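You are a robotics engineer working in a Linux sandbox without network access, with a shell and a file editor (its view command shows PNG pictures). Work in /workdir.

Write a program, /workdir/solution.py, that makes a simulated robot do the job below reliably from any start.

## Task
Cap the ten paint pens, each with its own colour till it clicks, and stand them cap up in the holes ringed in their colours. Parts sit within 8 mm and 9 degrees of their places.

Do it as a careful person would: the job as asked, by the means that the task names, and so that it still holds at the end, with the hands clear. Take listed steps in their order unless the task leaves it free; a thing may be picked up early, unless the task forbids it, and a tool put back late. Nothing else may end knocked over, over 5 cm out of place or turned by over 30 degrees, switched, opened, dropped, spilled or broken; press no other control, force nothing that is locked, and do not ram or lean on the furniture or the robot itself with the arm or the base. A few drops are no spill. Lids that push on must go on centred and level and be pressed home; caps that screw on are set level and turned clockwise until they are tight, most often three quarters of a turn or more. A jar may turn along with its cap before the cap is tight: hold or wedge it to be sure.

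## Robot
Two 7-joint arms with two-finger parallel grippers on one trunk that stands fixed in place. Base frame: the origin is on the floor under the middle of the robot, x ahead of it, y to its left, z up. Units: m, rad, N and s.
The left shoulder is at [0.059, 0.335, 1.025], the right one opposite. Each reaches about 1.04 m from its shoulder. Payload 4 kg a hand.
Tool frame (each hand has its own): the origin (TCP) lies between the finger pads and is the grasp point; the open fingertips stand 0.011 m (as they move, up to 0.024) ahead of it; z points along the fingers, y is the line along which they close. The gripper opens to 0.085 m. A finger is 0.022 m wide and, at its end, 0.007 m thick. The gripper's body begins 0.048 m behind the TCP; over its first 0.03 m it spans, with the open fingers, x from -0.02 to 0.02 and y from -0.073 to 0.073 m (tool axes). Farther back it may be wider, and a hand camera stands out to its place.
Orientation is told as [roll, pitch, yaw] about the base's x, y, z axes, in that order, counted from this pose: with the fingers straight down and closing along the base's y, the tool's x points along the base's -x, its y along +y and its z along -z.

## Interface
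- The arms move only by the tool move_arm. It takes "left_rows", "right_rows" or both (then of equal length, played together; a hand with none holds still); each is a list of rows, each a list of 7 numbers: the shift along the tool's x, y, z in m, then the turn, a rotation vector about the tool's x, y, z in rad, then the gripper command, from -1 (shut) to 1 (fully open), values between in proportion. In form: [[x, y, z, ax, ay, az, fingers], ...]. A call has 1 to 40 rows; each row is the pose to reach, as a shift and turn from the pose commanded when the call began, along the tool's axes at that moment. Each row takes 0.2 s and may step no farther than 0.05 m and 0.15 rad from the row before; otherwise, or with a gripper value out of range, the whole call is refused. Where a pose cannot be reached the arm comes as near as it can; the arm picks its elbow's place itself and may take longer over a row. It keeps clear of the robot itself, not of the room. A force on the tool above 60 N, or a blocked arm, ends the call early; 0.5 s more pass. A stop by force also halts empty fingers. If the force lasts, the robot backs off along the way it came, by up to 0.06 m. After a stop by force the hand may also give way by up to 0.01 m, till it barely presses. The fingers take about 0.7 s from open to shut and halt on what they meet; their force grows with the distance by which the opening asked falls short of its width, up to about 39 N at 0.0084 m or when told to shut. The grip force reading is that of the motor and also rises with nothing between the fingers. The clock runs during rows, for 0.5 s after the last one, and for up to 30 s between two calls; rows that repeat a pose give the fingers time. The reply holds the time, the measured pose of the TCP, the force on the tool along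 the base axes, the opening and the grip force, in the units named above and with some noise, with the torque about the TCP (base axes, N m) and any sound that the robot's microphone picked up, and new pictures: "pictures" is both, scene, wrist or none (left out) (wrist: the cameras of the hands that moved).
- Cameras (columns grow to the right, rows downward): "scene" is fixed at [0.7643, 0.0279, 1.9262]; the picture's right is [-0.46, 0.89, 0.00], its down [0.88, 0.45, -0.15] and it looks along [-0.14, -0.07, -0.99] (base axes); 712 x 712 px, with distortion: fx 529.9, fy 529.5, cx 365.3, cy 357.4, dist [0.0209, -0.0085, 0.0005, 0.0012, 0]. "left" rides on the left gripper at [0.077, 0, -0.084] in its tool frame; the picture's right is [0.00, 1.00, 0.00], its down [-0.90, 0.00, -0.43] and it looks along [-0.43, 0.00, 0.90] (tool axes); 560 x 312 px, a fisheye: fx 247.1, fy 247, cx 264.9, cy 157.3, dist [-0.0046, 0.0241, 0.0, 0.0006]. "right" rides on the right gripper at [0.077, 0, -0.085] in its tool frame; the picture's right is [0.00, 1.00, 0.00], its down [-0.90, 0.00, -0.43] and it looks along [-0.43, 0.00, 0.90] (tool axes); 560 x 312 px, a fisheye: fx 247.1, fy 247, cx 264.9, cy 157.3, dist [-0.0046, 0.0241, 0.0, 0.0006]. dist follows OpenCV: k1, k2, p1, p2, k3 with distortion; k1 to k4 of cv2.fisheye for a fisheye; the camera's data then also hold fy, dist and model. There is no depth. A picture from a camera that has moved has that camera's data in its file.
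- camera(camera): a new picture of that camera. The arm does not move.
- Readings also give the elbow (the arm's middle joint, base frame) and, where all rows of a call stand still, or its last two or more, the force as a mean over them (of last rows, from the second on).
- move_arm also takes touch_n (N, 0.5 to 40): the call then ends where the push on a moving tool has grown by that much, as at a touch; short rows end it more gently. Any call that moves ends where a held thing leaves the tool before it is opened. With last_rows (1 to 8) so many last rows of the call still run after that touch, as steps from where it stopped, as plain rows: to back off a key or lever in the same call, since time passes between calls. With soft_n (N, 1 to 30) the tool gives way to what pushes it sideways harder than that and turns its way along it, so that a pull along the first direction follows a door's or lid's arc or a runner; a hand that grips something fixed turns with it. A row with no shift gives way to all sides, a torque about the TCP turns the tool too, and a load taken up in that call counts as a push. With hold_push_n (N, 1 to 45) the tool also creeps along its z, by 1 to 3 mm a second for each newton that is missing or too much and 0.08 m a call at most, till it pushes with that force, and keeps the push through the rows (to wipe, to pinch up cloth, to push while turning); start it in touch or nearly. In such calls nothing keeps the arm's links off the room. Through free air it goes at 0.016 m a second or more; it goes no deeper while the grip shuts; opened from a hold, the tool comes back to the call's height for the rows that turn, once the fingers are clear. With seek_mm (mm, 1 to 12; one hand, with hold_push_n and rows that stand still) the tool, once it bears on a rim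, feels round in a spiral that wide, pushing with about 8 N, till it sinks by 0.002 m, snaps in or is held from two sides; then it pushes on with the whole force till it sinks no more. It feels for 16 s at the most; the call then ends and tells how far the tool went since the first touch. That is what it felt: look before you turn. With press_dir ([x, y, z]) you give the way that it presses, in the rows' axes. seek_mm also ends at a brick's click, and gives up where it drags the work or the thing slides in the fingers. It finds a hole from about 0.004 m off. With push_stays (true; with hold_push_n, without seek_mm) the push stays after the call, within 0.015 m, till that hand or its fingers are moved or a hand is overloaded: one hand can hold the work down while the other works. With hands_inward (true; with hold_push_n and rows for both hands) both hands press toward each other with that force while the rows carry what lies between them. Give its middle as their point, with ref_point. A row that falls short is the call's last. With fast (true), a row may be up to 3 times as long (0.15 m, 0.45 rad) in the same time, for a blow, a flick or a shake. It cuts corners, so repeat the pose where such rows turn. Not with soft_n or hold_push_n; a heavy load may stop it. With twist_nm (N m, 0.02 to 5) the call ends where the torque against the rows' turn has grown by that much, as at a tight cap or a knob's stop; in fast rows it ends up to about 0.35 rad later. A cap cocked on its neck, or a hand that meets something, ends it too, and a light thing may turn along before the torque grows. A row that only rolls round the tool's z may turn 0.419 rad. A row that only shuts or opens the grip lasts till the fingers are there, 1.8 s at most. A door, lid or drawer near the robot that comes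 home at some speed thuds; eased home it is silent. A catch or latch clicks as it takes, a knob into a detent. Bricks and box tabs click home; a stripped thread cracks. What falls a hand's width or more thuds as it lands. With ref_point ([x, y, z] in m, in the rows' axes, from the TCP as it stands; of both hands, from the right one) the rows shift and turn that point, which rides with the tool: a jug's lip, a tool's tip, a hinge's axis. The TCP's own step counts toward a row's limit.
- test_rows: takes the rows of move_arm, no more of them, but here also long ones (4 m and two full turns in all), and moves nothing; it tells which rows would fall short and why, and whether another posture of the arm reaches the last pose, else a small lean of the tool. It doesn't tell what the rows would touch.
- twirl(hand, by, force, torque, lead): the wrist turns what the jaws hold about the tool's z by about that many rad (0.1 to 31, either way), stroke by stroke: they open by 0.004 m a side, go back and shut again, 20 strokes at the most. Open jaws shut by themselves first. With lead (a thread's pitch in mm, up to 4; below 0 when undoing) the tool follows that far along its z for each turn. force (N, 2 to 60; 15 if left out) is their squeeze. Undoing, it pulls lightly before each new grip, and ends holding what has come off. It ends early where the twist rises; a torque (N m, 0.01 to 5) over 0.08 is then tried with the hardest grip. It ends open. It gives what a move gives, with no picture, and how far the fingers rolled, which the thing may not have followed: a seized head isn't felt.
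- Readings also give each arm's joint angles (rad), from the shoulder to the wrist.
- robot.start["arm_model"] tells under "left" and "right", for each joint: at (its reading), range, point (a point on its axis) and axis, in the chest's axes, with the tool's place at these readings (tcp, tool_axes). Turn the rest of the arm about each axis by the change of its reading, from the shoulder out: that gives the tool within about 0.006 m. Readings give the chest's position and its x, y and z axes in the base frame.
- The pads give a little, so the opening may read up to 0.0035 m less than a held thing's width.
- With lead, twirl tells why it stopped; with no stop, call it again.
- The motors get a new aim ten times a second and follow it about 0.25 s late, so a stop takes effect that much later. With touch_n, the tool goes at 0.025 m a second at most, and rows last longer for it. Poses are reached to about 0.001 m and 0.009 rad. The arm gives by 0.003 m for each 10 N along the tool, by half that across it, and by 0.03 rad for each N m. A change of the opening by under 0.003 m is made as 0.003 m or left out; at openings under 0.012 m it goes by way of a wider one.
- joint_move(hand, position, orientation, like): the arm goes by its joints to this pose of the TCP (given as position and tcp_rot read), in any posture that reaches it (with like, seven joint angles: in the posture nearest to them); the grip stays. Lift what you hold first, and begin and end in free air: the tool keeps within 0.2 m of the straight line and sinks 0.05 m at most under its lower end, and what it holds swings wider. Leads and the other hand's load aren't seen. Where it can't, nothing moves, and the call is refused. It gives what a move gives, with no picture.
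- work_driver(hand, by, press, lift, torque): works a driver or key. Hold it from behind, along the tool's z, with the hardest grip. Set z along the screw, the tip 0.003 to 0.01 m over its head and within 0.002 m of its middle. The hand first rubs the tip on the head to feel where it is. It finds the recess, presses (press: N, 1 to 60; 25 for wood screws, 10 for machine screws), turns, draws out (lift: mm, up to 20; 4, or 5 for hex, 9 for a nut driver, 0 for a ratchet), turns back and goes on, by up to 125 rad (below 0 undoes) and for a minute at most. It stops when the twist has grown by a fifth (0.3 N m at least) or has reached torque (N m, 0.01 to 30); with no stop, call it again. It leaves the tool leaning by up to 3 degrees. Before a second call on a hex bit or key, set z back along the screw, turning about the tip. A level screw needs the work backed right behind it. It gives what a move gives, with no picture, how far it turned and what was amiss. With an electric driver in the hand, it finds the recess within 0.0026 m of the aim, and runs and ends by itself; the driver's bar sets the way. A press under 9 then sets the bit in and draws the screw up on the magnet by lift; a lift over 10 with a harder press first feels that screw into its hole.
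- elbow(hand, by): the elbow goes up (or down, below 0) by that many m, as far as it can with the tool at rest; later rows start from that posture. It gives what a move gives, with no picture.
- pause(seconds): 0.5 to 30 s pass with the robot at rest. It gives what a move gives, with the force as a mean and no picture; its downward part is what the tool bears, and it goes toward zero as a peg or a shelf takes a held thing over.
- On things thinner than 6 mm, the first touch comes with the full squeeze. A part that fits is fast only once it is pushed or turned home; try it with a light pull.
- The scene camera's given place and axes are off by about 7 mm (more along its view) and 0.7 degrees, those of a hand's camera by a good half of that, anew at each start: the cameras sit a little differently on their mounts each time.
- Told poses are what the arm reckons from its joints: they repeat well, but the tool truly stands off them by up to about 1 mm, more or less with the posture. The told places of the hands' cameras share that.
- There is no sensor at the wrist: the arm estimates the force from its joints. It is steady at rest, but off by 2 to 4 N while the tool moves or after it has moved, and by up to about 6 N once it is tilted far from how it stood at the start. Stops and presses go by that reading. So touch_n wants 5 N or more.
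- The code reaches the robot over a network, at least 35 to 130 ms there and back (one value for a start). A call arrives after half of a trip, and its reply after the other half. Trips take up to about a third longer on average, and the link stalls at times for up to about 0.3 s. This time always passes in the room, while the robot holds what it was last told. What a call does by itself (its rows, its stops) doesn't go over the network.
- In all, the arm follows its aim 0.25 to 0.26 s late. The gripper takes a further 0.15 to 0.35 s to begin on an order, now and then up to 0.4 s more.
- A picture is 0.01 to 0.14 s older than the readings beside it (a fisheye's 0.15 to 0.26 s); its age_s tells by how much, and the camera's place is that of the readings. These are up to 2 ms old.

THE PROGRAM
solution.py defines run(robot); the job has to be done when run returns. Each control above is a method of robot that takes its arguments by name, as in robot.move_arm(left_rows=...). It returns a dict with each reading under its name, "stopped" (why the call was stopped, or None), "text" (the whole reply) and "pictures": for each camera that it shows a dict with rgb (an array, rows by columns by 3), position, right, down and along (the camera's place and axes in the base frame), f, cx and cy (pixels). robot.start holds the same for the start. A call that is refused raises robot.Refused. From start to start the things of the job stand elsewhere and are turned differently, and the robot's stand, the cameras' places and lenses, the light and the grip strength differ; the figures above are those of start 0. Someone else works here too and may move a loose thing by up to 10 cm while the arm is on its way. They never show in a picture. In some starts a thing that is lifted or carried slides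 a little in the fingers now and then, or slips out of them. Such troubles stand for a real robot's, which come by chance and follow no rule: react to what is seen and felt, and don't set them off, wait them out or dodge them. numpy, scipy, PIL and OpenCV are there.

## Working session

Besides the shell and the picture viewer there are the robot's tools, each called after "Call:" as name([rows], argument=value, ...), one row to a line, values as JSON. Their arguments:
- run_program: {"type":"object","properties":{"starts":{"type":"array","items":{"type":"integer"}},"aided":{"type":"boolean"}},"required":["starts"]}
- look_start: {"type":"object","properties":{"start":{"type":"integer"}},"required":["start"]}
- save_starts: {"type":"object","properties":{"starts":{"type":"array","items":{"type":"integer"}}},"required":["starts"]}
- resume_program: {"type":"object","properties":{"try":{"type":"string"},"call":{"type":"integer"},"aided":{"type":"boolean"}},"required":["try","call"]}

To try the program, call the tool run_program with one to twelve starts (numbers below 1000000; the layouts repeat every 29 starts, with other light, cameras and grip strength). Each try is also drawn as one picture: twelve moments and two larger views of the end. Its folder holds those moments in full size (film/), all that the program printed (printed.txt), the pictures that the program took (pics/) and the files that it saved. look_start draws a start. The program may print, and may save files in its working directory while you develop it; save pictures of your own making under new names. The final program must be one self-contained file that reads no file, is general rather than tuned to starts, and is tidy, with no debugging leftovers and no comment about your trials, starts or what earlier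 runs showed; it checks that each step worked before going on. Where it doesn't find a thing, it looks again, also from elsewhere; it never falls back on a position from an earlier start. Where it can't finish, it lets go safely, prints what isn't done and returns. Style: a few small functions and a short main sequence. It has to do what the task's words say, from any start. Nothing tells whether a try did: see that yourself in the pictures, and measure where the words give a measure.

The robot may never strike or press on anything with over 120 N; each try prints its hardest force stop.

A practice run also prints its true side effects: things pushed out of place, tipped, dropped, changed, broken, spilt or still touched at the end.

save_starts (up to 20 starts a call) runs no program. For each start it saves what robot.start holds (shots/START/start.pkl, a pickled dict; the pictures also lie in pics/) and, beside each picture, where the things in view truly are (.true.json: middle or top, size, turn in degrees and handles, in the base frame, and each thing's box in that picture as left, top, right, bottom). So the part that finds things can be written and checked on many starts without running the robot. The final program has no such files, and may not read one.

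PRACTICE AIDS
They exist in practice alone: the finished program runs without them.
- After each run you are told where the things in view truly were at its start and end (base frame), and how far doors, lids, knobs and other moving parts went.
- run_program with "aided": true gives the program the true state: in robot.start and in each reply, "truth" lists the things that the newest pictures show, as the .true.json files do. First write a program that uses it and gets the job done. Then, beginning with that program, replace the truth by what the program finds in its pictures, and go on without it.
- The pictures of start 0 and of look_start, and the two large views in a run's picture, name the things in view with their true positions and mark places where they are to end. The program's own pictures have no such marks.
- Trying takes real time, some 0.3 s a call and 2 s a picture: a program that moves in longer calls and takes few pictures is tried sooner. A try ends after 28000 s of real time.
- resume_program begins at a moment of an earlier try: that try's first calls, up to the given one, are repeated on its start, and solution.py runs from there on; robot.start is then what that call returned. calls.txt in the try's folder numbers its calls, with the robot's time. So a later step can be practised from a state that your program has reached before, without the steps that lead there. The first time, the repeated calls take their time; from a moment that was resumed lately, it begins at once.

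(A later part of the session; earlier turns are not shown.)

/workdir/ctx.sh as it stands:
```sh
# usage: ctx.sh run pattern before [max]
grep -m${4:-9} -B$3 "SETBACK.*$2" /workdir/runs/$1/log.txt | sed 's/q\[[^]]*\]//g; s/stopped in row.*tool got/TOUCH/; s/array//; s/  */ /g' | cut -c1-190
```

```bash
cd /workdir && sed 's/array//; s/  */ /g' runs/016_start47/log.txt | awk '$2>=100 && $2<=190' | cut -c1-260
```

```text
 976 124.1 c59 p21 mv 13 l* p[659.7 419.8 900.7] w14.8 F[ 1. -0.6 -1.2] q[ 0.6 1.5 -0.6 0.9 0.6] r* p[ 662.1 -111.3 866.2] w35.9 F[ 0.2 0.4 -0.7] q[ 0.3 0.9 -0.2 1.3 -0.8]
 979 124.1 c60 p22 recheck green cap [ 655.7 -115.3 771.6 90.4 -74.7] match 0.40 err [-8.3 0.7 -8.4] moved 8.4
 979 124.1 c60 p22 grip right green cap cost 10.2 [ 2.7 32.9 -83.2] tilt 15 open 20.5
 983 126.4 c61 p22 mv 5 r* p[ 665.8 -121.3 824.7] w20.7 F[ 0.7 0.1 -1.7] q[ 0.2 0.6 -0.3 1.6 -0.7]
 990 129.3 c62 p22 mv 1 {'touch_n': 8} l p[659.8 419.7 900.7] w14.8 F[ 0.6 0. -1.5] q[ 0.6 1.5 -0.6 0.9 0.6] r* p[ 662.1 -119.8 806.2] w20.7 F[ 3.7 -1.4 2.7] q[ 0.2 0.7 -0.3 1.5 -0.7]
 993 130.7 c63 p22 mv 1 r* p[ 662. -118.9 805.5] w16.3 F[ 3.2 -0.3 2.6] q[ 0.2 0.7 -0.3 1.5 -0.7]
 997 132.2 c64 p22 mv 4 r* p[ 673.7 -127.2 882.5] w16.3 F[ 1.7 0.3 -1.4] q[ 0.2 0.5 -0.3 1.7 -0.8]
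 999 132.2 c65 p23 mouth dark -0.43 0.00 [ 1.8 34.6 -83.2]
 999 132.2 c65 p23 PRESS_CAP left right
 1011 137.0 c67 p23 mv 17 l* p[ 661.3 -19.6 1049.7] w14.8 F[ 1.2 -0.4 -1.8] q[ 0.7 1.2 -1. 1.2 -1.4] r* p[ 630. -111.3 987.5] w16.3 F[ 1. 1.4 -1.3] q[-0.4 1.4 -0.8 1.1 0.7]
 1022 137.0 c69 p25 hold left pen [12.7 15.3 0.2] -> [14.1 14. 3. ] match 0.49 true (([13.8, 15.6, -0.5]), 120, 117)
 1022 137.0 c69 p25 hold right cap [ 1.8 34.6 -83.2] -> [ 6.7 24.7 -79.3] match 0.81 true (([ 6.5, 25.2, -0.6]), 118, 119)
 1022 137.0 c69 p25 meet cost 184.6 roll 90 [ -4.2 -15.7 -83.2] pen [ 667.1 -15. 1031.2 80.8 -27.3]
 1030 142.2 c70 p25 mv 7 stopped in row 7 (right hand): the arm was blocked (hand on the other arm); the commanded pose is now the measured one r* p[694.2 12.4 983.8] w16.3 F[ 1.3 1.7 -3.5] q[-0.4 0.9 -0.8 1.2 0.4]
 1030 142.2 c70 p25 SETBACK the right hand did not get to its goal (stopped in row 7 (right hand): the arm was blocked (hand on the other arm); the commanded pose is now the measured one)
 1030 142.2 c70 p25 FINISH_PEN green
 1030 142.2 c70 p25 PRESS_CAP left right
 1031 142.2 c71 p25 ROUTE 5 crowding 51.7
 1040 146.7 c72 p25 mv 17 l* p[ 658.3 -10.8 1053.6] w15.2 F[ 0.4 -1.4 -3. ] q[ 0.4 0.9 -1.2 1.5 -1.1] r* p[ 598.5 -99.4 1020.6] w16.3 F[ 1.2 -0.1 -0.2] q[-0.2 1.6 -0.9 0.9 -0.2]
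 1048 146.7 c74 p27 hold left pen [14.1 14. 3. ] -> [13.9 15.4 2.2] match 0.53 true (([13.5, 15.3, -0.2]), 139, 136)
 1048 146.7 c74 p27 hold right cap [ 6.7 24.7 -79.3] -> [ 6.9 24.7 -79.2] match 0.72 true (([ 6.1, 25.6, -0.3]), 136, 135)
 1048 146.7 c74 p27 meet cost 279.6 roll 120 [ -2.8 -25.1 -79.3] pen [ 662.3 -14.9 1033.6 59.5 -45.9]
 1053 151.2 c75 p27 mv 7 r* p[690.6 14.3 977.9] w16.3 F[ -2.9 -17.7 -5.8] q[-0.2 1.2 -0.8 0.8 -0.4]
 1053 151.2 c75 p27 SETBACK the right hand did not get to its goal (out of reach)
 1053 151.2 c75 p27 FINISH_PEN green
 1053 151.2 c75 p27 PRESS_CAP left right
 1054 151.2 c76 p27 ROUTE 5 crowding 72.6
 1066 156.6 c77 p27 mv 22 l* p[ 665.5 -28. 1053. ] w15.2 F[ 1.5 0.7 -1.7] q[ 0.5 1.1 -1.2 1.3 -1.5] r* p[ 718.2 -86.9 1042.8] w16.3 F[ 1. 1.6 -0.6] q[-0. 0.6 -0.9 1.6 -2. ]
 1066 156.6 c77 p27 SETBACK the left hand did not get to its goal (out of reach)
 1066 156.6 c77 p27 PUT_DOWN left
 1069 156.6 c78 p27 ROUTE 5 crowding 2.7
 1084 163.9 c79 p27 mv 27 l* p[649.4 500. 863.3] w14.8 F[ 0.9 -0.4 -0.4] q[ 0.6 1.1 -0.4 1.3 0.9] r* p[ 660.1 -420.2 900.6] w16.3 F[ 1.9 -0.5 -0.6] q[ 0. 1.4 -0.1 0.8 0.2]
 1088 165.4 c80 p27 mv 4 l* p[650.7 501.3 814.2] w14.8 F[-0.4 -0.5 0.1] q[ 0.5 1.1 -0.5 1.2 0.9]
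 1096 168.6 c81 p27 mv 1 {'touch_n': 7} l* p[650.8 500.7 785.2] w14.8 F[-1.3 -0.3 4.4] q[ 0.5 1.1 -0.5 1.1 0.9] r p[ 660.1 -420.2 900.8] w16.3 F[ 1.4 -0.6 -0.5] q[ 0. 1.4 -0.1 0.8 0.2]
 1099 169.9 c82 p27 mv 1 l* p[650.4 499.5 784.2] w27.2 F[-1.1 -1. 3. ] q[ 0.5 1.1 -0.5 1.1 0.9]
 1102 171.2 c83 p27 mv 3 l* p[653.2 499.3 853.2] w27.2 F[ 0.1 -1. -0.8] q[ 0.6 1. -0.4 1.3 0.9]
 1102 171.2 c83 p27 PUT_DOWN right
 1108 174.2 c85 p27 mv 10 l* p[ 659.8 420.7 1000.2] w27.2 F[ 0.8 0.8 -1.4] q[ 0.7 1.3 -0.5 1.1 0.5] r* p[ 660.9 -187.4 886.1] w16.3 F[ 1. -2. -0.7] q[0. 0.7 0. 1.6 0.1]
 1115 176.9 c86 p27 mv 4 r* p[ 661.2 -188.6 836.7] w16.3 F[ 2. -0.3 -0.4] q[0. 0.8 0. 1.5 0.1]
 1121 179.2 c87 p27 mv 1 {'touch_n': 7} stopped in row 1 (right hand): the force on the tool changed by as much as was asked; the commanded pose now lies on the row's line, as far along as the tool got l p[ 659.8 420.5 1000. ] w27.2 F[ 0.8 0.8 -1.5] q[ 0.7 1.3
 1123 180.5 c88 p27 mv 1 r* p[ 661.1 -188.3 806. ] w28.3 F[0.8 0.4 0.7] q[0. 0.8 0. 1.4 0.1]
 1126 181.8 c89 p27 mv 3 r* p[ 672.9 -183.5 875.2] w28.3 F[ 2.2 0.3 -0.4] q[0. 0.6 0. 1.6 0.1]
 1131 185.1 c91 p27 mv 11 l* p[ 659.9 419.6 1000. ] w27.2 F[ 0.5 -0.4 -1.1] q[ 0.7 1.3 -0.5 1.1 0.5] r* p[ 661.5 -420.4 1000.4] w28.3 F[ 0.2 1.2 -0.7] q[ 0.1 1.3 -0.1 1.1 0.2]
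 1132 185.1 c91 p27 FINISH_PEN orange
 1133 185.1 c91 p27 GRASP left pen 
```

```bash
cd /workdir && sed 's/array//; s/  */ /g; s/q\[[^]]*\]//g' runs/016_start30/log.txt | awk '$2>=798 && $2<=876' | cut -c1-200
```

```text
 2403 798.5 c451 p115 mv 3 l* p[605.1 37.6 962.4] w26.4 F[ 0.6 -1.6 -1. ] 
 2407 798.5 c453 p117 stood match 0.71 [-0.5 0.9 -0.7]
 2407 798.5 c453 p117 FINISH_PEN purple
 2408 798.5 c453 p117 GRASP left pen 
 2412 802.7 c454 p117 mv ELBOW right [-0.2 0.7 -0.1 1.6 -1.1 1.1 2.1]
 2420 807.3 c456 p117 mv 18 l* p[570.7 205.7 865.8] w36.4 F[ 0.9 -0.7 0.3]  r* p[ 612.2 -420.1 1000.4] w32.4 F[-0.9 1.3 1.8] 
 2423 807.3 c457 p118 recheck purple pen [585.4 204.9 781. -1.8 -0. ] match 0.68 err [ 0.4 -0.1 0. ] moved 1.3
 2423 807.3 c457 p118 grip left purple pen cost 0.0 [12. 15.2 -1. ] tilt 1 open 26.5
 2425 809.3 c458 p118 mv 4 l* p[572.7 205. 818.4] w26.4 F[ 1. -0.6 -1.4] 
 2427 810.9 c459 p118 mv 1 {'touch_n': 8} l* p[572.4 205.2 795.8] w26.4 F[ 0.8 -1.2 -0.2]  r p[ 612.2 -420.1 1000.4] w32.4 F[-0.9 1.3 1.8] 
 2429 812.4 c460 p118 mv 1 l* p[572.4 205.2 795.9] w15.2 F[ 1. -1.3 -0.1] 
 2433 813.9 c461 p118 mv 4 l* p[572.2 205.5 875.7] w15.2 F[ 0.9 -1. -0.8] 
 2433 813.9 c461 p118 GRASP right cap 
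 2441 818.4 c463 p118 mv 17 l* p[611.1 419.9 899.9] w14.8 F[ 1.8 -0.8 -0.8]  r* p[ 579.9 -503.6 854.4] w36.4 F[1.2 1.5 1.1] 
 2445 818.4 c464 p119 recheck purple cap [ 580.1 -498. 768.5 -7.4 0. ] match 0.89 err None moved 2.7
 2451 822.0 c465 p119 mv ELBOW right [-0.3 0.8 0.1 1.4 -0.2 1. -1.2]
 2457 826.2 c467 p119 mv 16 l* p[612.5 420.1 899.8] w14.8 F[ 1.3 -1.2 -0.3]  r* p[ 580.8 -507.4 857.2] w36.4 F[0.8 2.3 0.5] 
 2459 826.2 c468 p120 recheck purple cap [ 581.8 -497.9 768.5 -7.5 0. ] match 0.94 err None moved 1.7
 2469 830.8 c470 p120 mv 16 l* p[612.5 420.1 899.7] w14.8 F[ 0.9 -1. -1.1]  r* p[ 581.1 -503.6 854.5] w36.4 F[ 0.1 0.9 -0.1] 
 2471 830.8 c471 p121 recheck purple cap [ 579.6 -498.2 768.5 -7.6 0. ] match 0.79 err None moved 2.3
 2479 835.3 c473 p121 mv 16 l* p[611.3 419.9 899.6] w14.8 F[ 0.9 -1.2 -0.6]  r* p[ 578.7 -509.7 856.7] w36.4 F[ 1.3 0.6 -0.2] 
 2481 835.3 c474 p122 recheck purple cap [ 581.5 -497.8 768.5 -8.3 0. ] match 0.94 err None moved 2.0
 2481 835.3 c474 p122 SETBACK no steady view of the purple cap
 2481 835.3 c474 p122 FINISH_PEN purple
 2481 835.3 c474 p122 GRASP right cap 
 2490 840.1 c476 p122 mv 16 l* p[612.3 419.8 900.5] w14.8 F[ 0.2 -1.2 -0.8]  r* p[ 580.7 -504.8 854.6] w36.4 F[-1. 1.3 0.8] 
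 2492 840.1 c477 p123 recheck purple cap [ 579.7 -498. 768.5 -6.1 0. ] match 0.78 err None moved 1.8
 2501 844.8 c479 p123 mv 17 l* p[612.2 420.1 900. ] w14.8 F[ 1.1 -1.6 -0.4]  r* p[ 579.5 -508.6 856.2] w36.4 F[0.3 0.2 0.5] 
 2503 844.8 c480 p124 recheck purple cap [ 581.6 -497.9 768.5 -8.4 0. ] match 0.95 err None moved 1.9
 2513 849.6 c482 p124 mv 17 l* p[612.4 420.2 900. ] w14.8 F[ 0.6 -1.3 -1. ]  r* p[ 580.2 -504. 855.4] w36.4 F[1.4 0.3 0.9] 
 2515 849.6 c483 p125 recheck purple cap [ 579.7 -498. 768.5 -6.9 0. ] match 0.76 err None moved 1.9
 2522 854.4 c485 p125 mv 17 l* p[611.3 420. 899.9] w14.8 F[ 0.9 -1.3 -1.1]  r* p[ 579.9 -508.7 856.3] w36.4 F[-1. -0.4 0.6] 
 2524 854.4 c486 p126 recheck purple cap [ 582.1 -498.2 768.5 -7.7 0. ] match 0.93 err None moved 2.4
 2524 854.4 c486 p126 SETBACK no steady view of the purple cap
 2524 854.4 c486 p126 FINISH_PEN purple
 2524 854.4 c486 p126 GRASP right cap 
 2532 859.2 c488 p126 mv 16 l* p[612.2 419.4 900. ] w14.8 F[ 0.8 -2.6 -1.5]  r* p[ 581.1 -504.3 854.3] w36.4 F[ 0.4 0.5 -0.4] 
 2534 859.2 c489 p127 recheck purple cap [ 579.8 -497.8 768.5 -6.4 0. ] match 0.83 err None moved 2.4
 2540 864.0 c491 p127 mv 17 l* p[612. 420.6 900. ] w14.8 F[ 1.3 -1.8 -1.4]  r* p[ 581.3 -507.9 857.4] w36.4 F[ 0.9 -0.5 1.7] 
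 2544 864.0 c492 p128 recheck purple cap [ 581.5 -497.8 768.5 -7.7 0. ] match 0.96 err None moved 1.8
 2552 869.4 c494 p128 mv 16 l* p[611.3 419.8 899.9] w14.8 F[ 1.4 -1.2 -1.2]  r* p[ 580.3 -503.9 854.5] w36.4 F[0.5 1.7 0.6] 
 2554 869.4 c495 p129 recheck purple cap [ 579.6 -498.1 768.5 -6.9 0. ] match 0.82 err None moved 1.9
 2562 874.0 c497 p129 mv 16 l* p[612.7 420. 899.9] w14.8 F[ 0. -1.7 -0.8]  r* p[ 580.1 -508.3 856.7] w36.4 F[1.9 0.2 1.3] 
 2564 874.0 c498 p130 recheck purple cap [ 581.8 -498. 768.5 -8. 0. ] match 0.95 err None moved 2.2
 2564 874.0 c498 p130 SETBACK no steady view of the purple cap
 2564 874.0 c498 p130 FINISH_PEN purple
 2564 874.0 c498 p130 GRASP right cap 
```

```bash
cd /workdir && sed 's/array//; s/  */ /g; s/q\[[^]]*\]//g' runs/016_start42/log.txt | awk '$2>=839 && $2<=1200' | grep -v " mv \| find " | cut -c1-200 | head -90;  sed 's/array//; s/  */ /g; s/q\[[^]]*\]//g' runs/016_start42/log.txt | awk '$2>=839 && $2<=1200' | grep "find yellow" | cut -c1-200
```

```text
 2552 839.1 c463 p117 SETBACK the yellow cap slipped from the left hand
 2552 839.1 c463 p117 FINISH_PEN yellow
 2552 839.1 c463 p117 SURVEY
 2599 852.5 c475 p123 HAND_OVER right 
 2623 866.9 c479 p125 hold right pen [-4.1 15.4 -0.2] -> [-4.5 14.7 -0.4] match 0.86 true (([-3.8, 16.5, -0.2]), 75, 75)
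 2623 866.9 c479 p125 meet cost 0.5 roll 270 [45. 15. -0.] pen [ 621.8 -7.9 1015.5 20.2 15.1]
 2640 876.4 c484 p125 GRASP right cap 
 2649 881.4 c487 p126 recheck yellow cap [571.1 106.4 781.1 -52. -72.7] match 0.44 err [ 2.1 -4.6 1.1] moved 3.3
 2650 881.4 c487 p126 grip right yellow cap cost 5.2 [ -1.4 23.6 -113.9] tilt 32 open 20.5
 2657 886.4 c490 p126 lose yellow cap [571.1 106.4 781.1 -52. -72.7] match 0.44 err [ 2.1 -4.6 1.1]
 2657 886.4 c490 p126 SETBACK the yellow cap was missed
 2657 886.4 c490 p126 FINISH_PEN yellow
 2657 886.4 c490 p126 SURVEY
 2698 900.1 c502 p132 GRASP right cap 
 2721 913.4 c505 p133 recheck yellow cap [572.6 104.9 780. 63.2 90. ] match 0.55 err [ 0.6 -0.1 -0. ] moved 1.8
 2721 913.4 c505 p133 grip right yellow cap cost 7.5 [-1.2 24.9 56.1] tilt 34 open 20.5
 2737 920.3 c510 p134 mouth dark 1.58 0.00 [ 0.3 25.5 56.1]
 2737 920.3 c510 p134 PRESS_CAP left right
 2747 925.1 c513 p134 ROUTE 5 crowding 0.0
 2770 932.9 c516 p136 hold left pen [45. 14.9 0.1] -> [43.6 15.1 0.7] match 0.55 true (([44.6, 15.5, 0.3]), 75, 75)
 2770 932.9 c516 p136 hold right cap [ 0.3 25.5 56.1] -> [ 0.1 25.6 56.2] match 0.91 true (([-0.4, 25.9, -0.4]), 105, 75)
 2770 932.9 c516 p136 meet cost 1.7 roll 270 [-28. 67.6 56.1] pen [ 649.5 18. 1014.2 -120.8 15.5]
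 2780 938.8 c518 p136 pushed 0.027337292180599538 end 27.3
 2782 939.8 c519 p136 SETBACK the yellow cap did not click; it stopped 27 mm short
 2782 939.8 c519 p136 FINISH_PEN yellow
 2782 939.8 c519 p136 PRESS_CAP left right
 2811 950.3 c524 p138 hold left pen [43.6 15.1 0.7] -> [43.6 15.4 0.5] match 0.72 true (([44.4, 14.9, -0.1]), 46, 45)
 2812 950.3 c524 p138 hold right cap [ 0.1 25.6 56.2] -> [-0.1 25.4 56.4] match 0.95 true (([-0.1, 25.6, -0.4]), 135, 45)
 2812 950.3 c524 p138 meet cost 1.9 roll 120 [-28.1 67.7 56.2] pen [ 632.6 12.2 1006.1 -60.1 44.9]
 2824 956.0 c526 p138 pushed 0.030233129866468287 end 30.2
 2826 957.0 c527 p138 SETBACK the yellow cap did not click; it stopped 30 mm short
 2826 957.0 c527 p138 PUT_DOWN left
 2847 967.9 c533 p138 PUT_DOWN right
 2874 984.8 c542 p138 FINISH_PEN red
 2875 984.8 c542 p138 GRASP left pen 
 2883 990.6 c546 p139 recheck red pen [573.1 352.3 781. 0.1 0. ] match 0.74 err [ 0.1 -0.7 0. ] moved 1.2
 2883 990.6 c546 p139 grip left red pen cost 0.4 [11.5 11.2 18.8] tilt 19 open 26.5
 2895 998.8 c550 p139 GRASP right cap 
 2905 1002.7 c553 p140 recheck red cap [ 507.1 -262.2 774.5 84.5 0. ] match 0.83 err [ 0.1 -1.2 0.5] moved 1.0
 2905 1002.7 c553 p140 grip right red cap cost 0.5 [-2.5 17.6 -0. ] tilt 15 open 46.2
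 2923 1009.8 c557 p140 PUT_DOWN right
 2951 1019.3 c563 p140 GRASP right cap 
 2963 1024.2 c566 p141 recheck red cap [ 595.4 -384.2 768.5 -71.7 0. ] match 0.85 err [-0.6 -0.2 0.5] moved 1.7
 2963 1024.2 c566 p141 grip right red cap cost 0.0 [-0. 18. -0.] tilt 0 open 26.5
 2978 1031.0 c571 p142 mouth dark 0.03 0.00 [ 0.5 17.5 -0. ]
 2978 1031.0 c571 p142 PRESS_CAP left right
 2984 1033.5 c573 p142 INJECT red cap near [ 605.2 -353.7 885.8] edge 439.0000000000001
 2998 1040.5 c574 p142 SETBACK the red cap slipped from the right hand
 2998 1040.5 c574 p142 FINISH_PEN red
 2998 1040.5 c574 p142 SURVEY
 3045 1053.8 c586 p148 GRASP right cap 
 3068 1067.1 c589 p149 recheck red cap [ 550.4 -341.7 768.5 167.6 -0. ] match 0.99 err [1.4 0.3 0.5] moved 1.7
 3068 1067.1 c589 p149 grip right red cap cost 0.5 [ 6.5 15.9 -0. ] tilt 2 open 46.3
 3082 1074.2 c593 p149 PUT_DOWN right
 3103 1083.8 c599 p149 GRASP right cap 
 3113 1088.5 c602 p150 recheck red cap [ 593.3 -384.8 768.5 -71.4 0. ] match 0.81 err [0.3 0.2 0.5] moved 0.6
 3113 1088.5 c602 p150 grip right red cap cost 0.0 [-0. 18. -0.1] tilt 0 open 26.5
 3126 1095.0 c607 p151 mouth dark 0.63 0.00 [ 0. 18. 180.]
 3126 1095.0 c607 p151 PRESS_CAP left right
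 3149 1102.2 c611 p153 hold left pen [11.5 11. 18.8] -> [10.5 11.4 19.4] match 0.53 true (([12.2, 11. , 0.5]), 75, 75)
 3149 1102.2 c611 p153 hold right cap [ 0. 18. 180.] -> [ 1.3 17.2 -177.6] match 0.83 true (([ 0.3, 17.9, 0.2]), 74, 76)
 3149 1102.2 c611 p153 meet cost 3.5 roll 60 [ 50.7 18. 180. ] pen [ 660.7 -5.7 1015.1 159.8 15.4]
 3166 1112.1 c614 p153 pushed None end -4.2
 3171 1114.8 c616 p153 HAND_OVER left 
 3192 1123.3 c620 p155 hold left capped pen [10.5 11.4 19.4] -> [10.8 12.1 18.3] match 0.70 true (([11.5, 11.1, -0.6]), 31, 31)
 3192 1123.3 c620 p155 meet cost 1.2 roll 120 [-32.7 61.7 55. ] pen [ 632.4 5.5 1002.9 -40.5 58.7]
 3207 1131.9 c625 p155 STAND_PEN right
 3219 1135.4 c629 p157 hold right capped pen [-32.5 62.3 55.2] -> [-30.8 61.6 54.5] match 0.65 true (([-31.7, 61.4, -0.5]), 1, 1)
 3219 1135.4 c629 p157 recheck stand [627.7 111.6 801.9 -78.8 -0. ] match 0.89 err [-0.3 -0.4 -0.1] moved 0.6
 3238 1144.1 c635 p159 stood match 0.74 [-0.3 0.1 -0.1]
 3238 1144.1 c635 p159 FINISH_PEN yellow
 3238 1144.1 c635 p159 GRASP left pen 
 3250 1153.4 c639 p160 recheck yellow pen [519.8 -11.4 768.5 -20.5 0. ] match 0.84 err [-0.2 -0.4 1.5] moved 0.7
 3250 1153.4 c639 p160 grip left yellow pen cost 0.2 [12.1 16.6 0. ] tilt 0 open 26.5
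 3257 1160.7 c643 p160 GRASP right cap 
 3271 1168.4 c647 p161 recheck yellow cap [ 648.3 -541.3 780. 106.1 -90. ] match 0.90 err [-0.7 -0.3 -0. ] moved 1.0
 3271 1168.4 c647 p161 grip right yellow cap cost 0.0 [ -0.2 24. -91.8] tilt 2 open 26.5
 3284 1175.1 c652 p162 mouth dark 0.72 0.00 [ -0.5 24.2 -91.7]
 3284 1175.1 c652 p162 PRESS_CAP left right
 3298 1180.1 c656 p164 hold left pen [12.4 16.3 -0.2] -> [11.9 17.4 0.9] match 0.57 true (([12.9, 17.8, -0.1]), 135, 134)
 3298 1180.1 c656 p164 hold right cap [ -0.5 24.2 -91.7] -> [ -0. 24.4 -93.4] match 0.64 true (([-0.1, 24.6, -0.1]), 135, 137)
 3298 1180.1 c656 p164 meet cost 246.5 roll 60 [ 1. -26.5 -91.7] pen [ 635.8 -15.4 1035. 80.2 -44. ]
 3303 1183.5 c657 p164 SETBACK the right hand did not get to its goal (out of reach)
 3303 1183.5 c657 p164 FINISH_PEN yellow
 3303 1183.5 c657 p164 PRESS_CAP left right
 3305 1183.5 c658 p164 ROUTE 5 crowding 86.5
 3313 1188.0 c659 p164 SETBACK the left hand did not get to its goal (out of reach)
 3313 1188.0 c659 p164 FINISH_PEN yellow
 3313 1188.0 c659 p164 PRESS_CAP left right
 3322 1191.1 c663 p166 hold left pen [11.9 17.4 0.9] -> [12.4 12.2 0.8] match 0.67 true (([13.7, 18. , 0.4]), 127, 120)
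 2598 852.5 c475 p123 find yellow cap [569.7 109.3 780.1 -52. -72.7] match 0.82 err [ 0.7 -1.7 0.1]
 2697 900.1 c502 p132 find yellow cap [571. 105.8 780. 66.7 90. ] match 0.77 err [-1. 0.8 -0. ]
 3042 1053.8 c586 p148 find yellow pen [519.4 -10.9 768.5 -20.4 -0. ] match 0.85 err [-0.6 0.1 1.5]
 3045 1053.8 c586 p148 find yellow cap [ 648.8 -540.4 780. 91.6 -90. ] match 0.98 err [-0.2 0.6 -0. ]
```

```bash
cd /workdir && sed 's/array//; s/  */ /g; s/q\[[^]]*\]//g; s/stopped in row.*tool got/TOUCH/' runs/016_start47/log.txt | awk '$2>=353 && $2<=470' | cut -c1-190 | head -70
```

```text
 1511 353.1 c177 p47 mv 3 l* p[675.9 43. 957.8] w25.6 F[ 1.7 -1.6 -1.7] 
 1515 353.1 c179 p49 stood match 0.59 [-1.7 0.1 -0.9]
 1516 353.1 c179 p49 FINISH_PEN pink
 1516 353.1 c179 p49 GRASP right pen 
 1523 359.1 c181 p49 mv 15 l* p[659. 420. 998.7] w25.6 F[-0.1 0.2 -1.8]  r* p[ 635.4 -266.6 865.5] w36.9 F[1.9 0.8 0.8] 
 1525 359.1 c182 p50 recheck pink pen [ 648.1 -264.9 781. -9.9 0. ] match 0.66 err [-0.9 1.1 0. ] moved 0.4
 1525 359.1 c182 p50 grip right pink pen cost 0.0 [12. 15.1 0.1] tilt 3 open 21.4
 1528 361.5 c183 p50 mv 4 r* p[ 636. -264.7 818.8] w21.7 F[0.6 1.2 0.6] 
 1530 363.1 c184 p50 mv 1 {'touch_n': 8} l p[659. 420.1 998.7] w25.6 F[-0.4 0.1 -1.9]  r* p[ 636.3 -264. 796.3] w21.7 F[0.9 1.2 1.3] 
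 1532 364.4 c185 p50 mv 1 r* p[ 636.2 -264.1 796. ] w15.2 F[1. 1.2 1.4] 
 1534 365.9 c186 p50 mv 4 r* p[ 635.1 -267.3 876.4] w14.8 F[ 1.4 0.6 -1.3] 
 1534 365.9 c186 p50 GRASP left cap 
 1539 369.0 c188 p50 mv 9 l* p[610.7 360.4 880.1] w36.5 F[ 0.9 -0.6 -1.3]  r* p[ 660.3 -419.6 899.5] w14.8 F[ 1.2 -0.1 -1.6] 
 1541 369.0 c189 p51 recheck pink cap [613.1 360.3 786. 139.1 90. ] match 0.97 err None moved 1.1
 1541 369.0 c189 p51 grip left pink cap cost 0.0 [-0.2 24.1 88.7] tilt 1 open 25.1
 1543 371.0 c190 p51 mv 4 l* p[612.1 360.9 831.4] w25.6 F[ 0.8 -0.2 -1.3] 
 1547 373.3 c191 p51 mv 1 {'touch_n': 8} l* p[612.9 360.6 810.4] w25.6 F[ 0.4 -0.5 0. ]  r p[ 660.2 -419.7 899.4] w14.8 F[ 0.8 0.1 -1.9] 
 1549 374.8 c192 p51 mv 1 l* p[613. 360.5 810.4] w16.7 F[ 0.4 -0.6 0. ] 
 1551 376.3 c193 p51 mv 4 l* p[612.1 360.3 890.4] w16.7 F[-2.2 -0.2 -2.3] 
 1553 376.3 c194 p52 mouth dark -0.18 0.00 [-0.4 24.4 88.7]
 1553 376.3 c194 p52 PRESS_CAP right left
 1560 381.0 c196 p52 mv 17 l* p[679. 90.4 988.9] w16.7 F[ 1.8 -1.1 -2.4]  r* p[ 671.9 -35.4 1016.9] w14.8 F[ 0.1 1. -1.2] 
 1564 381.0 c198 p54 hold left cap [-0.4 24.4 88.7] -> [ 0.9 23.5 84.4] match 0.73 true None
 1564 381.0 c198 p54 hold right pen [11.7 15.1 -0.4] -> [11.6 17. 0.3] match 0.70 true (([13.1, 15.6, 0.1]), 60, 59)
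 1564 381.0 c198 p54 meet cost 0.9 roll 270 [-1.6 75.1 88.7] pen [ 674.5 -16.5 1009.1 100. 31. ]
 1569 384.9 c199 p54 mv 8 l* p[ 653.2 83.5 1070. ] w16.7 F[ 1.8 0.2 -2.6] 
 1575 388.1 c200 p54 mv 2 {'touch_n': 9} TOUCH l* p[ 661.8 43. 1043.6] w16.7 F[ 3.9 0.1 -2. ]  r p[ 673.5 -41.2 1012.6] w14.8 F[ 0.9 -0.6 -2. ] 
 1579 390.4 c201 p54 mv 8 l* p[ 661.8 42.3 1043.1] w16.7 F[ 2.7 0.7 -0.6] 
 1581 392.1 c202 p54 mv 1 {'touch_n': 9} TOUCH l* p[ 663.7 36.3 1039.7] w16.7 F[ 4. 1.6 -0.6]  r p[ 675.6 -47.9 1009. ] w14.8 F[-1.2 -0.7 -1.5] 
 1587 395.6 c203 p54 mv 10 l* p[ 663.8 35. 1038.7] w16.7 F[4.1 2.5 1. ] 
 1590 396.9 c204 p54 mv 1 {'touch_n': 9} l* p[ 667.3 27.3 1034. ] w16.7 F[0.9 9.2 4.2]  r p[ 678.4 -56.2 1004.5] w15.2 F[ 0.2 -7.7 -5.1] 
 1590 396.9 c204 p54 pushed -0.02310905158615108 end -23.0
 1592 398.1 c205 p54 mv 2 l* p[ 650. 90.5 1073.9] w16.7 F[ 1.9 -1. -1.5] 
 1592 398.1 c205 p54 SETBACK the pink cap did not click; it stopped -23 mm short
 1592 398.1 c205 p54 FINISH_PEN pink
 1592 398.1 c205 p54 PRESS_CAP right left
 1597 401.1 c207 p54 mv 10 l* p[ 649.9 92.3 1033.1] w16.7 F[ 1.9 -1. -1.6]  r* p[ 675.2 -30.7 1001.3] w15.2 F[ 1. 0.4 -2.1] 
 1601 401.1 c209 p56 hold left cap [ 0.9 23.5 84.4] -> [ 0.8 24.4 84.8] match 0.70 true None
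 1601 401.1 c209 p56 hold right pen [11.6 17. 0.3] -> [10.7 16.7 0.8] match 0.73 true (([13.3, 15.4, 0.3]), 30, 30)
 1601 401.1 c209 p56 meet cost 2.5 roll 270 [-4. 74. 84.4] pen [ 671.7 -11.2 1002.2 100.3 60.5]
 1606 404.9 c210 p56 mv 8 l* p[ 658.2 46.6 1106.7] w16.7 F[-0.2 -2. -1.6] 
 1612 408.1 c211 p56 mv 2 {'touch_n': 9} TOUCH l* p[ 663.2 23.2 1065.2] w16.7 F[ 3.1 -0.6 0.7]  r p[676.3 -34. 996.2] w15.2 F[-0.4 0. -4.7] 
 1616 410.4 c212 p56 mv 8 l* p[ 663.2 22.7 1064.1] w16.7 F[3.1 1. 2.1] 
 1619 412.0 c213 p56 mv 1 {'touch_n': 9} TOUCH l* p[ 664.2 19.5 1059.1] w16.7 F[2.4 1. 0.9]  r p[677.5 -37.9 990.6] w14.8 F[-1. -0.2 -3.6] 
 1624 414.8 c214 p56 mv 10 l* p[ 664.2 19.3 1058.1] w16.7 F[2.9 0.1 1.6] 
 1629 417.2 c215 p56 mv 1 {'touch_n': 9} TOUCH l* p[ 665.5 15.3 1051.4] w16.7 F[3.5 0.6 0.7]  r p[678.5 -42.6 983.6] w15.2 F[-1.3 -0.9 -3.2] 
 1634 420.4 c216 p56 mv 12 l* p[ 664.7 15.3 1050.3] w16.7 F[4.3 0.4 1.4] 
 1634 420.4 c216 p56 pushed -0.018717118949329457 end -19.6
 1637 422.2 c217 p56 mv 2 l* p[ 657.2 53.1 1119.2] w16.7 F[ 1.3 -0.5 0.1] 
 1637 422.2 c217 p56 SETBACK the pink cap did not click; it stopped -19 mm short
 1637 422.2 c217 p56 FINISH_PEN pink
 1637 422.2 c217 p56 PRESS_CAP right left
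 1638 422.2 c218 p56 ROUTE 4 crowding 2.7
 1644 426.1 c219 p56 mv 10 l* p[ 644.5 79.7 1000.3] w16.7 F[ 1.5 -1. -1.3]  r* p[ 664.1 -34.4 1019.7] w15.2 F[ 1.2 0.7 -1.4] 
 1650 426.1 c221 p58 hold left cap [ 0.8 24.4 84.8] -> [ 0.9 24.7 87.2] match 0.98 true None
 1650 426.1 c221 p58 hold right pen [10.7 16.7 0.8] -> [11.5 16.9 1. ] match 0.66 true (([12.9, 15. , -0.3]), 60, 60)
 1650 426.1 c221 p58 meet cost 3.5 roll 300 [-3.8 74.9 84.8] pen [ 667.2 -16.4 1010.6 80.1 30.4]
 1656 431.3 c222 p58 mv 8 l* p[ 683.8 86.1 1072.3] w16.7 F[ 1.2 -0.8 -1.9] 
 1660 434.7 c223 p58 mv 2 {'touch_n': 9} TOUCH l* p[ 676.7 43. 1046.9] w16.7 F[ 0.5 -1.2 -1.4]  r p[ 664.4 -40.2 1015.7] w14.8 F[ 1.5 -0.7 -0.3] 
 1664 437.1 c224 p58 mv 8 l* p[ 676.3 42.6 1046.2] w16.7 F[ 4. 0.6 -2. ] 
 1668 439.7 c225 p58 mv 1 {'touch_n': 9} TOUCH l* p[ 677.4 35.7 1041.8] w16.7 F[ 3.7 -0.2 -2. ]  r p[ 664.9 -47.6 1010.9] w15.2 F[ 1. 0.1 -0.5] 
 1672 442.4 c226 p58 mv 10 l* p[ 677.6 35.1 1040.6] w16.3 F[ 1.4 0.8 -1.2] 
 1676 444.2 c227 p58 mv 1 {'touch_n': 9} TOUCH l* p[ 677.4 29.7 1036.8] w16.3 F[ 3.6 0.7 -2.4]  r p[ 665.1 -53.7 1006.9] w15.2 F[-1.2 -1.1 -0.8] 
 1682 447.3 c228 p58 mv 12 snap l* p[ 676.7 28.3 1035.9] w16.3 F[ 3.1 0.3 -1.1] 
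 1682 447.3 c228 p58 pushed None end -23.1
 1684 448.6 c229 p58 mv 1 l* p[ 675.5 27. 1036.2] w32.5 F[ 1.9 -1.4 -0.5] 
 1686 449.9 c230 p58 mv 3 l* p[ 681.4 85.4 1074. ] w32.5 F[ 1.1 -1.6 -0.3] 
 1686 449.9 c230 p58 HAND_OVER right 
 1693 454.5 c232 p58 mv 16 l* p[ 710.1 128.5 1028.7] w44.5 F[ 0.5 -0.9 -0.3]  r* p[ 665.4 -35.1 1024.6] w15.2 F[ 2.1 -0.2 -0.6] 
 1698 454.5 c234 p60 hold right capped pen [11.5 16.9 1. ] -> [12.2 17.3 0.9] match 0.58 true (([12.4, 14.3, -0. ]), 75, 75)
```

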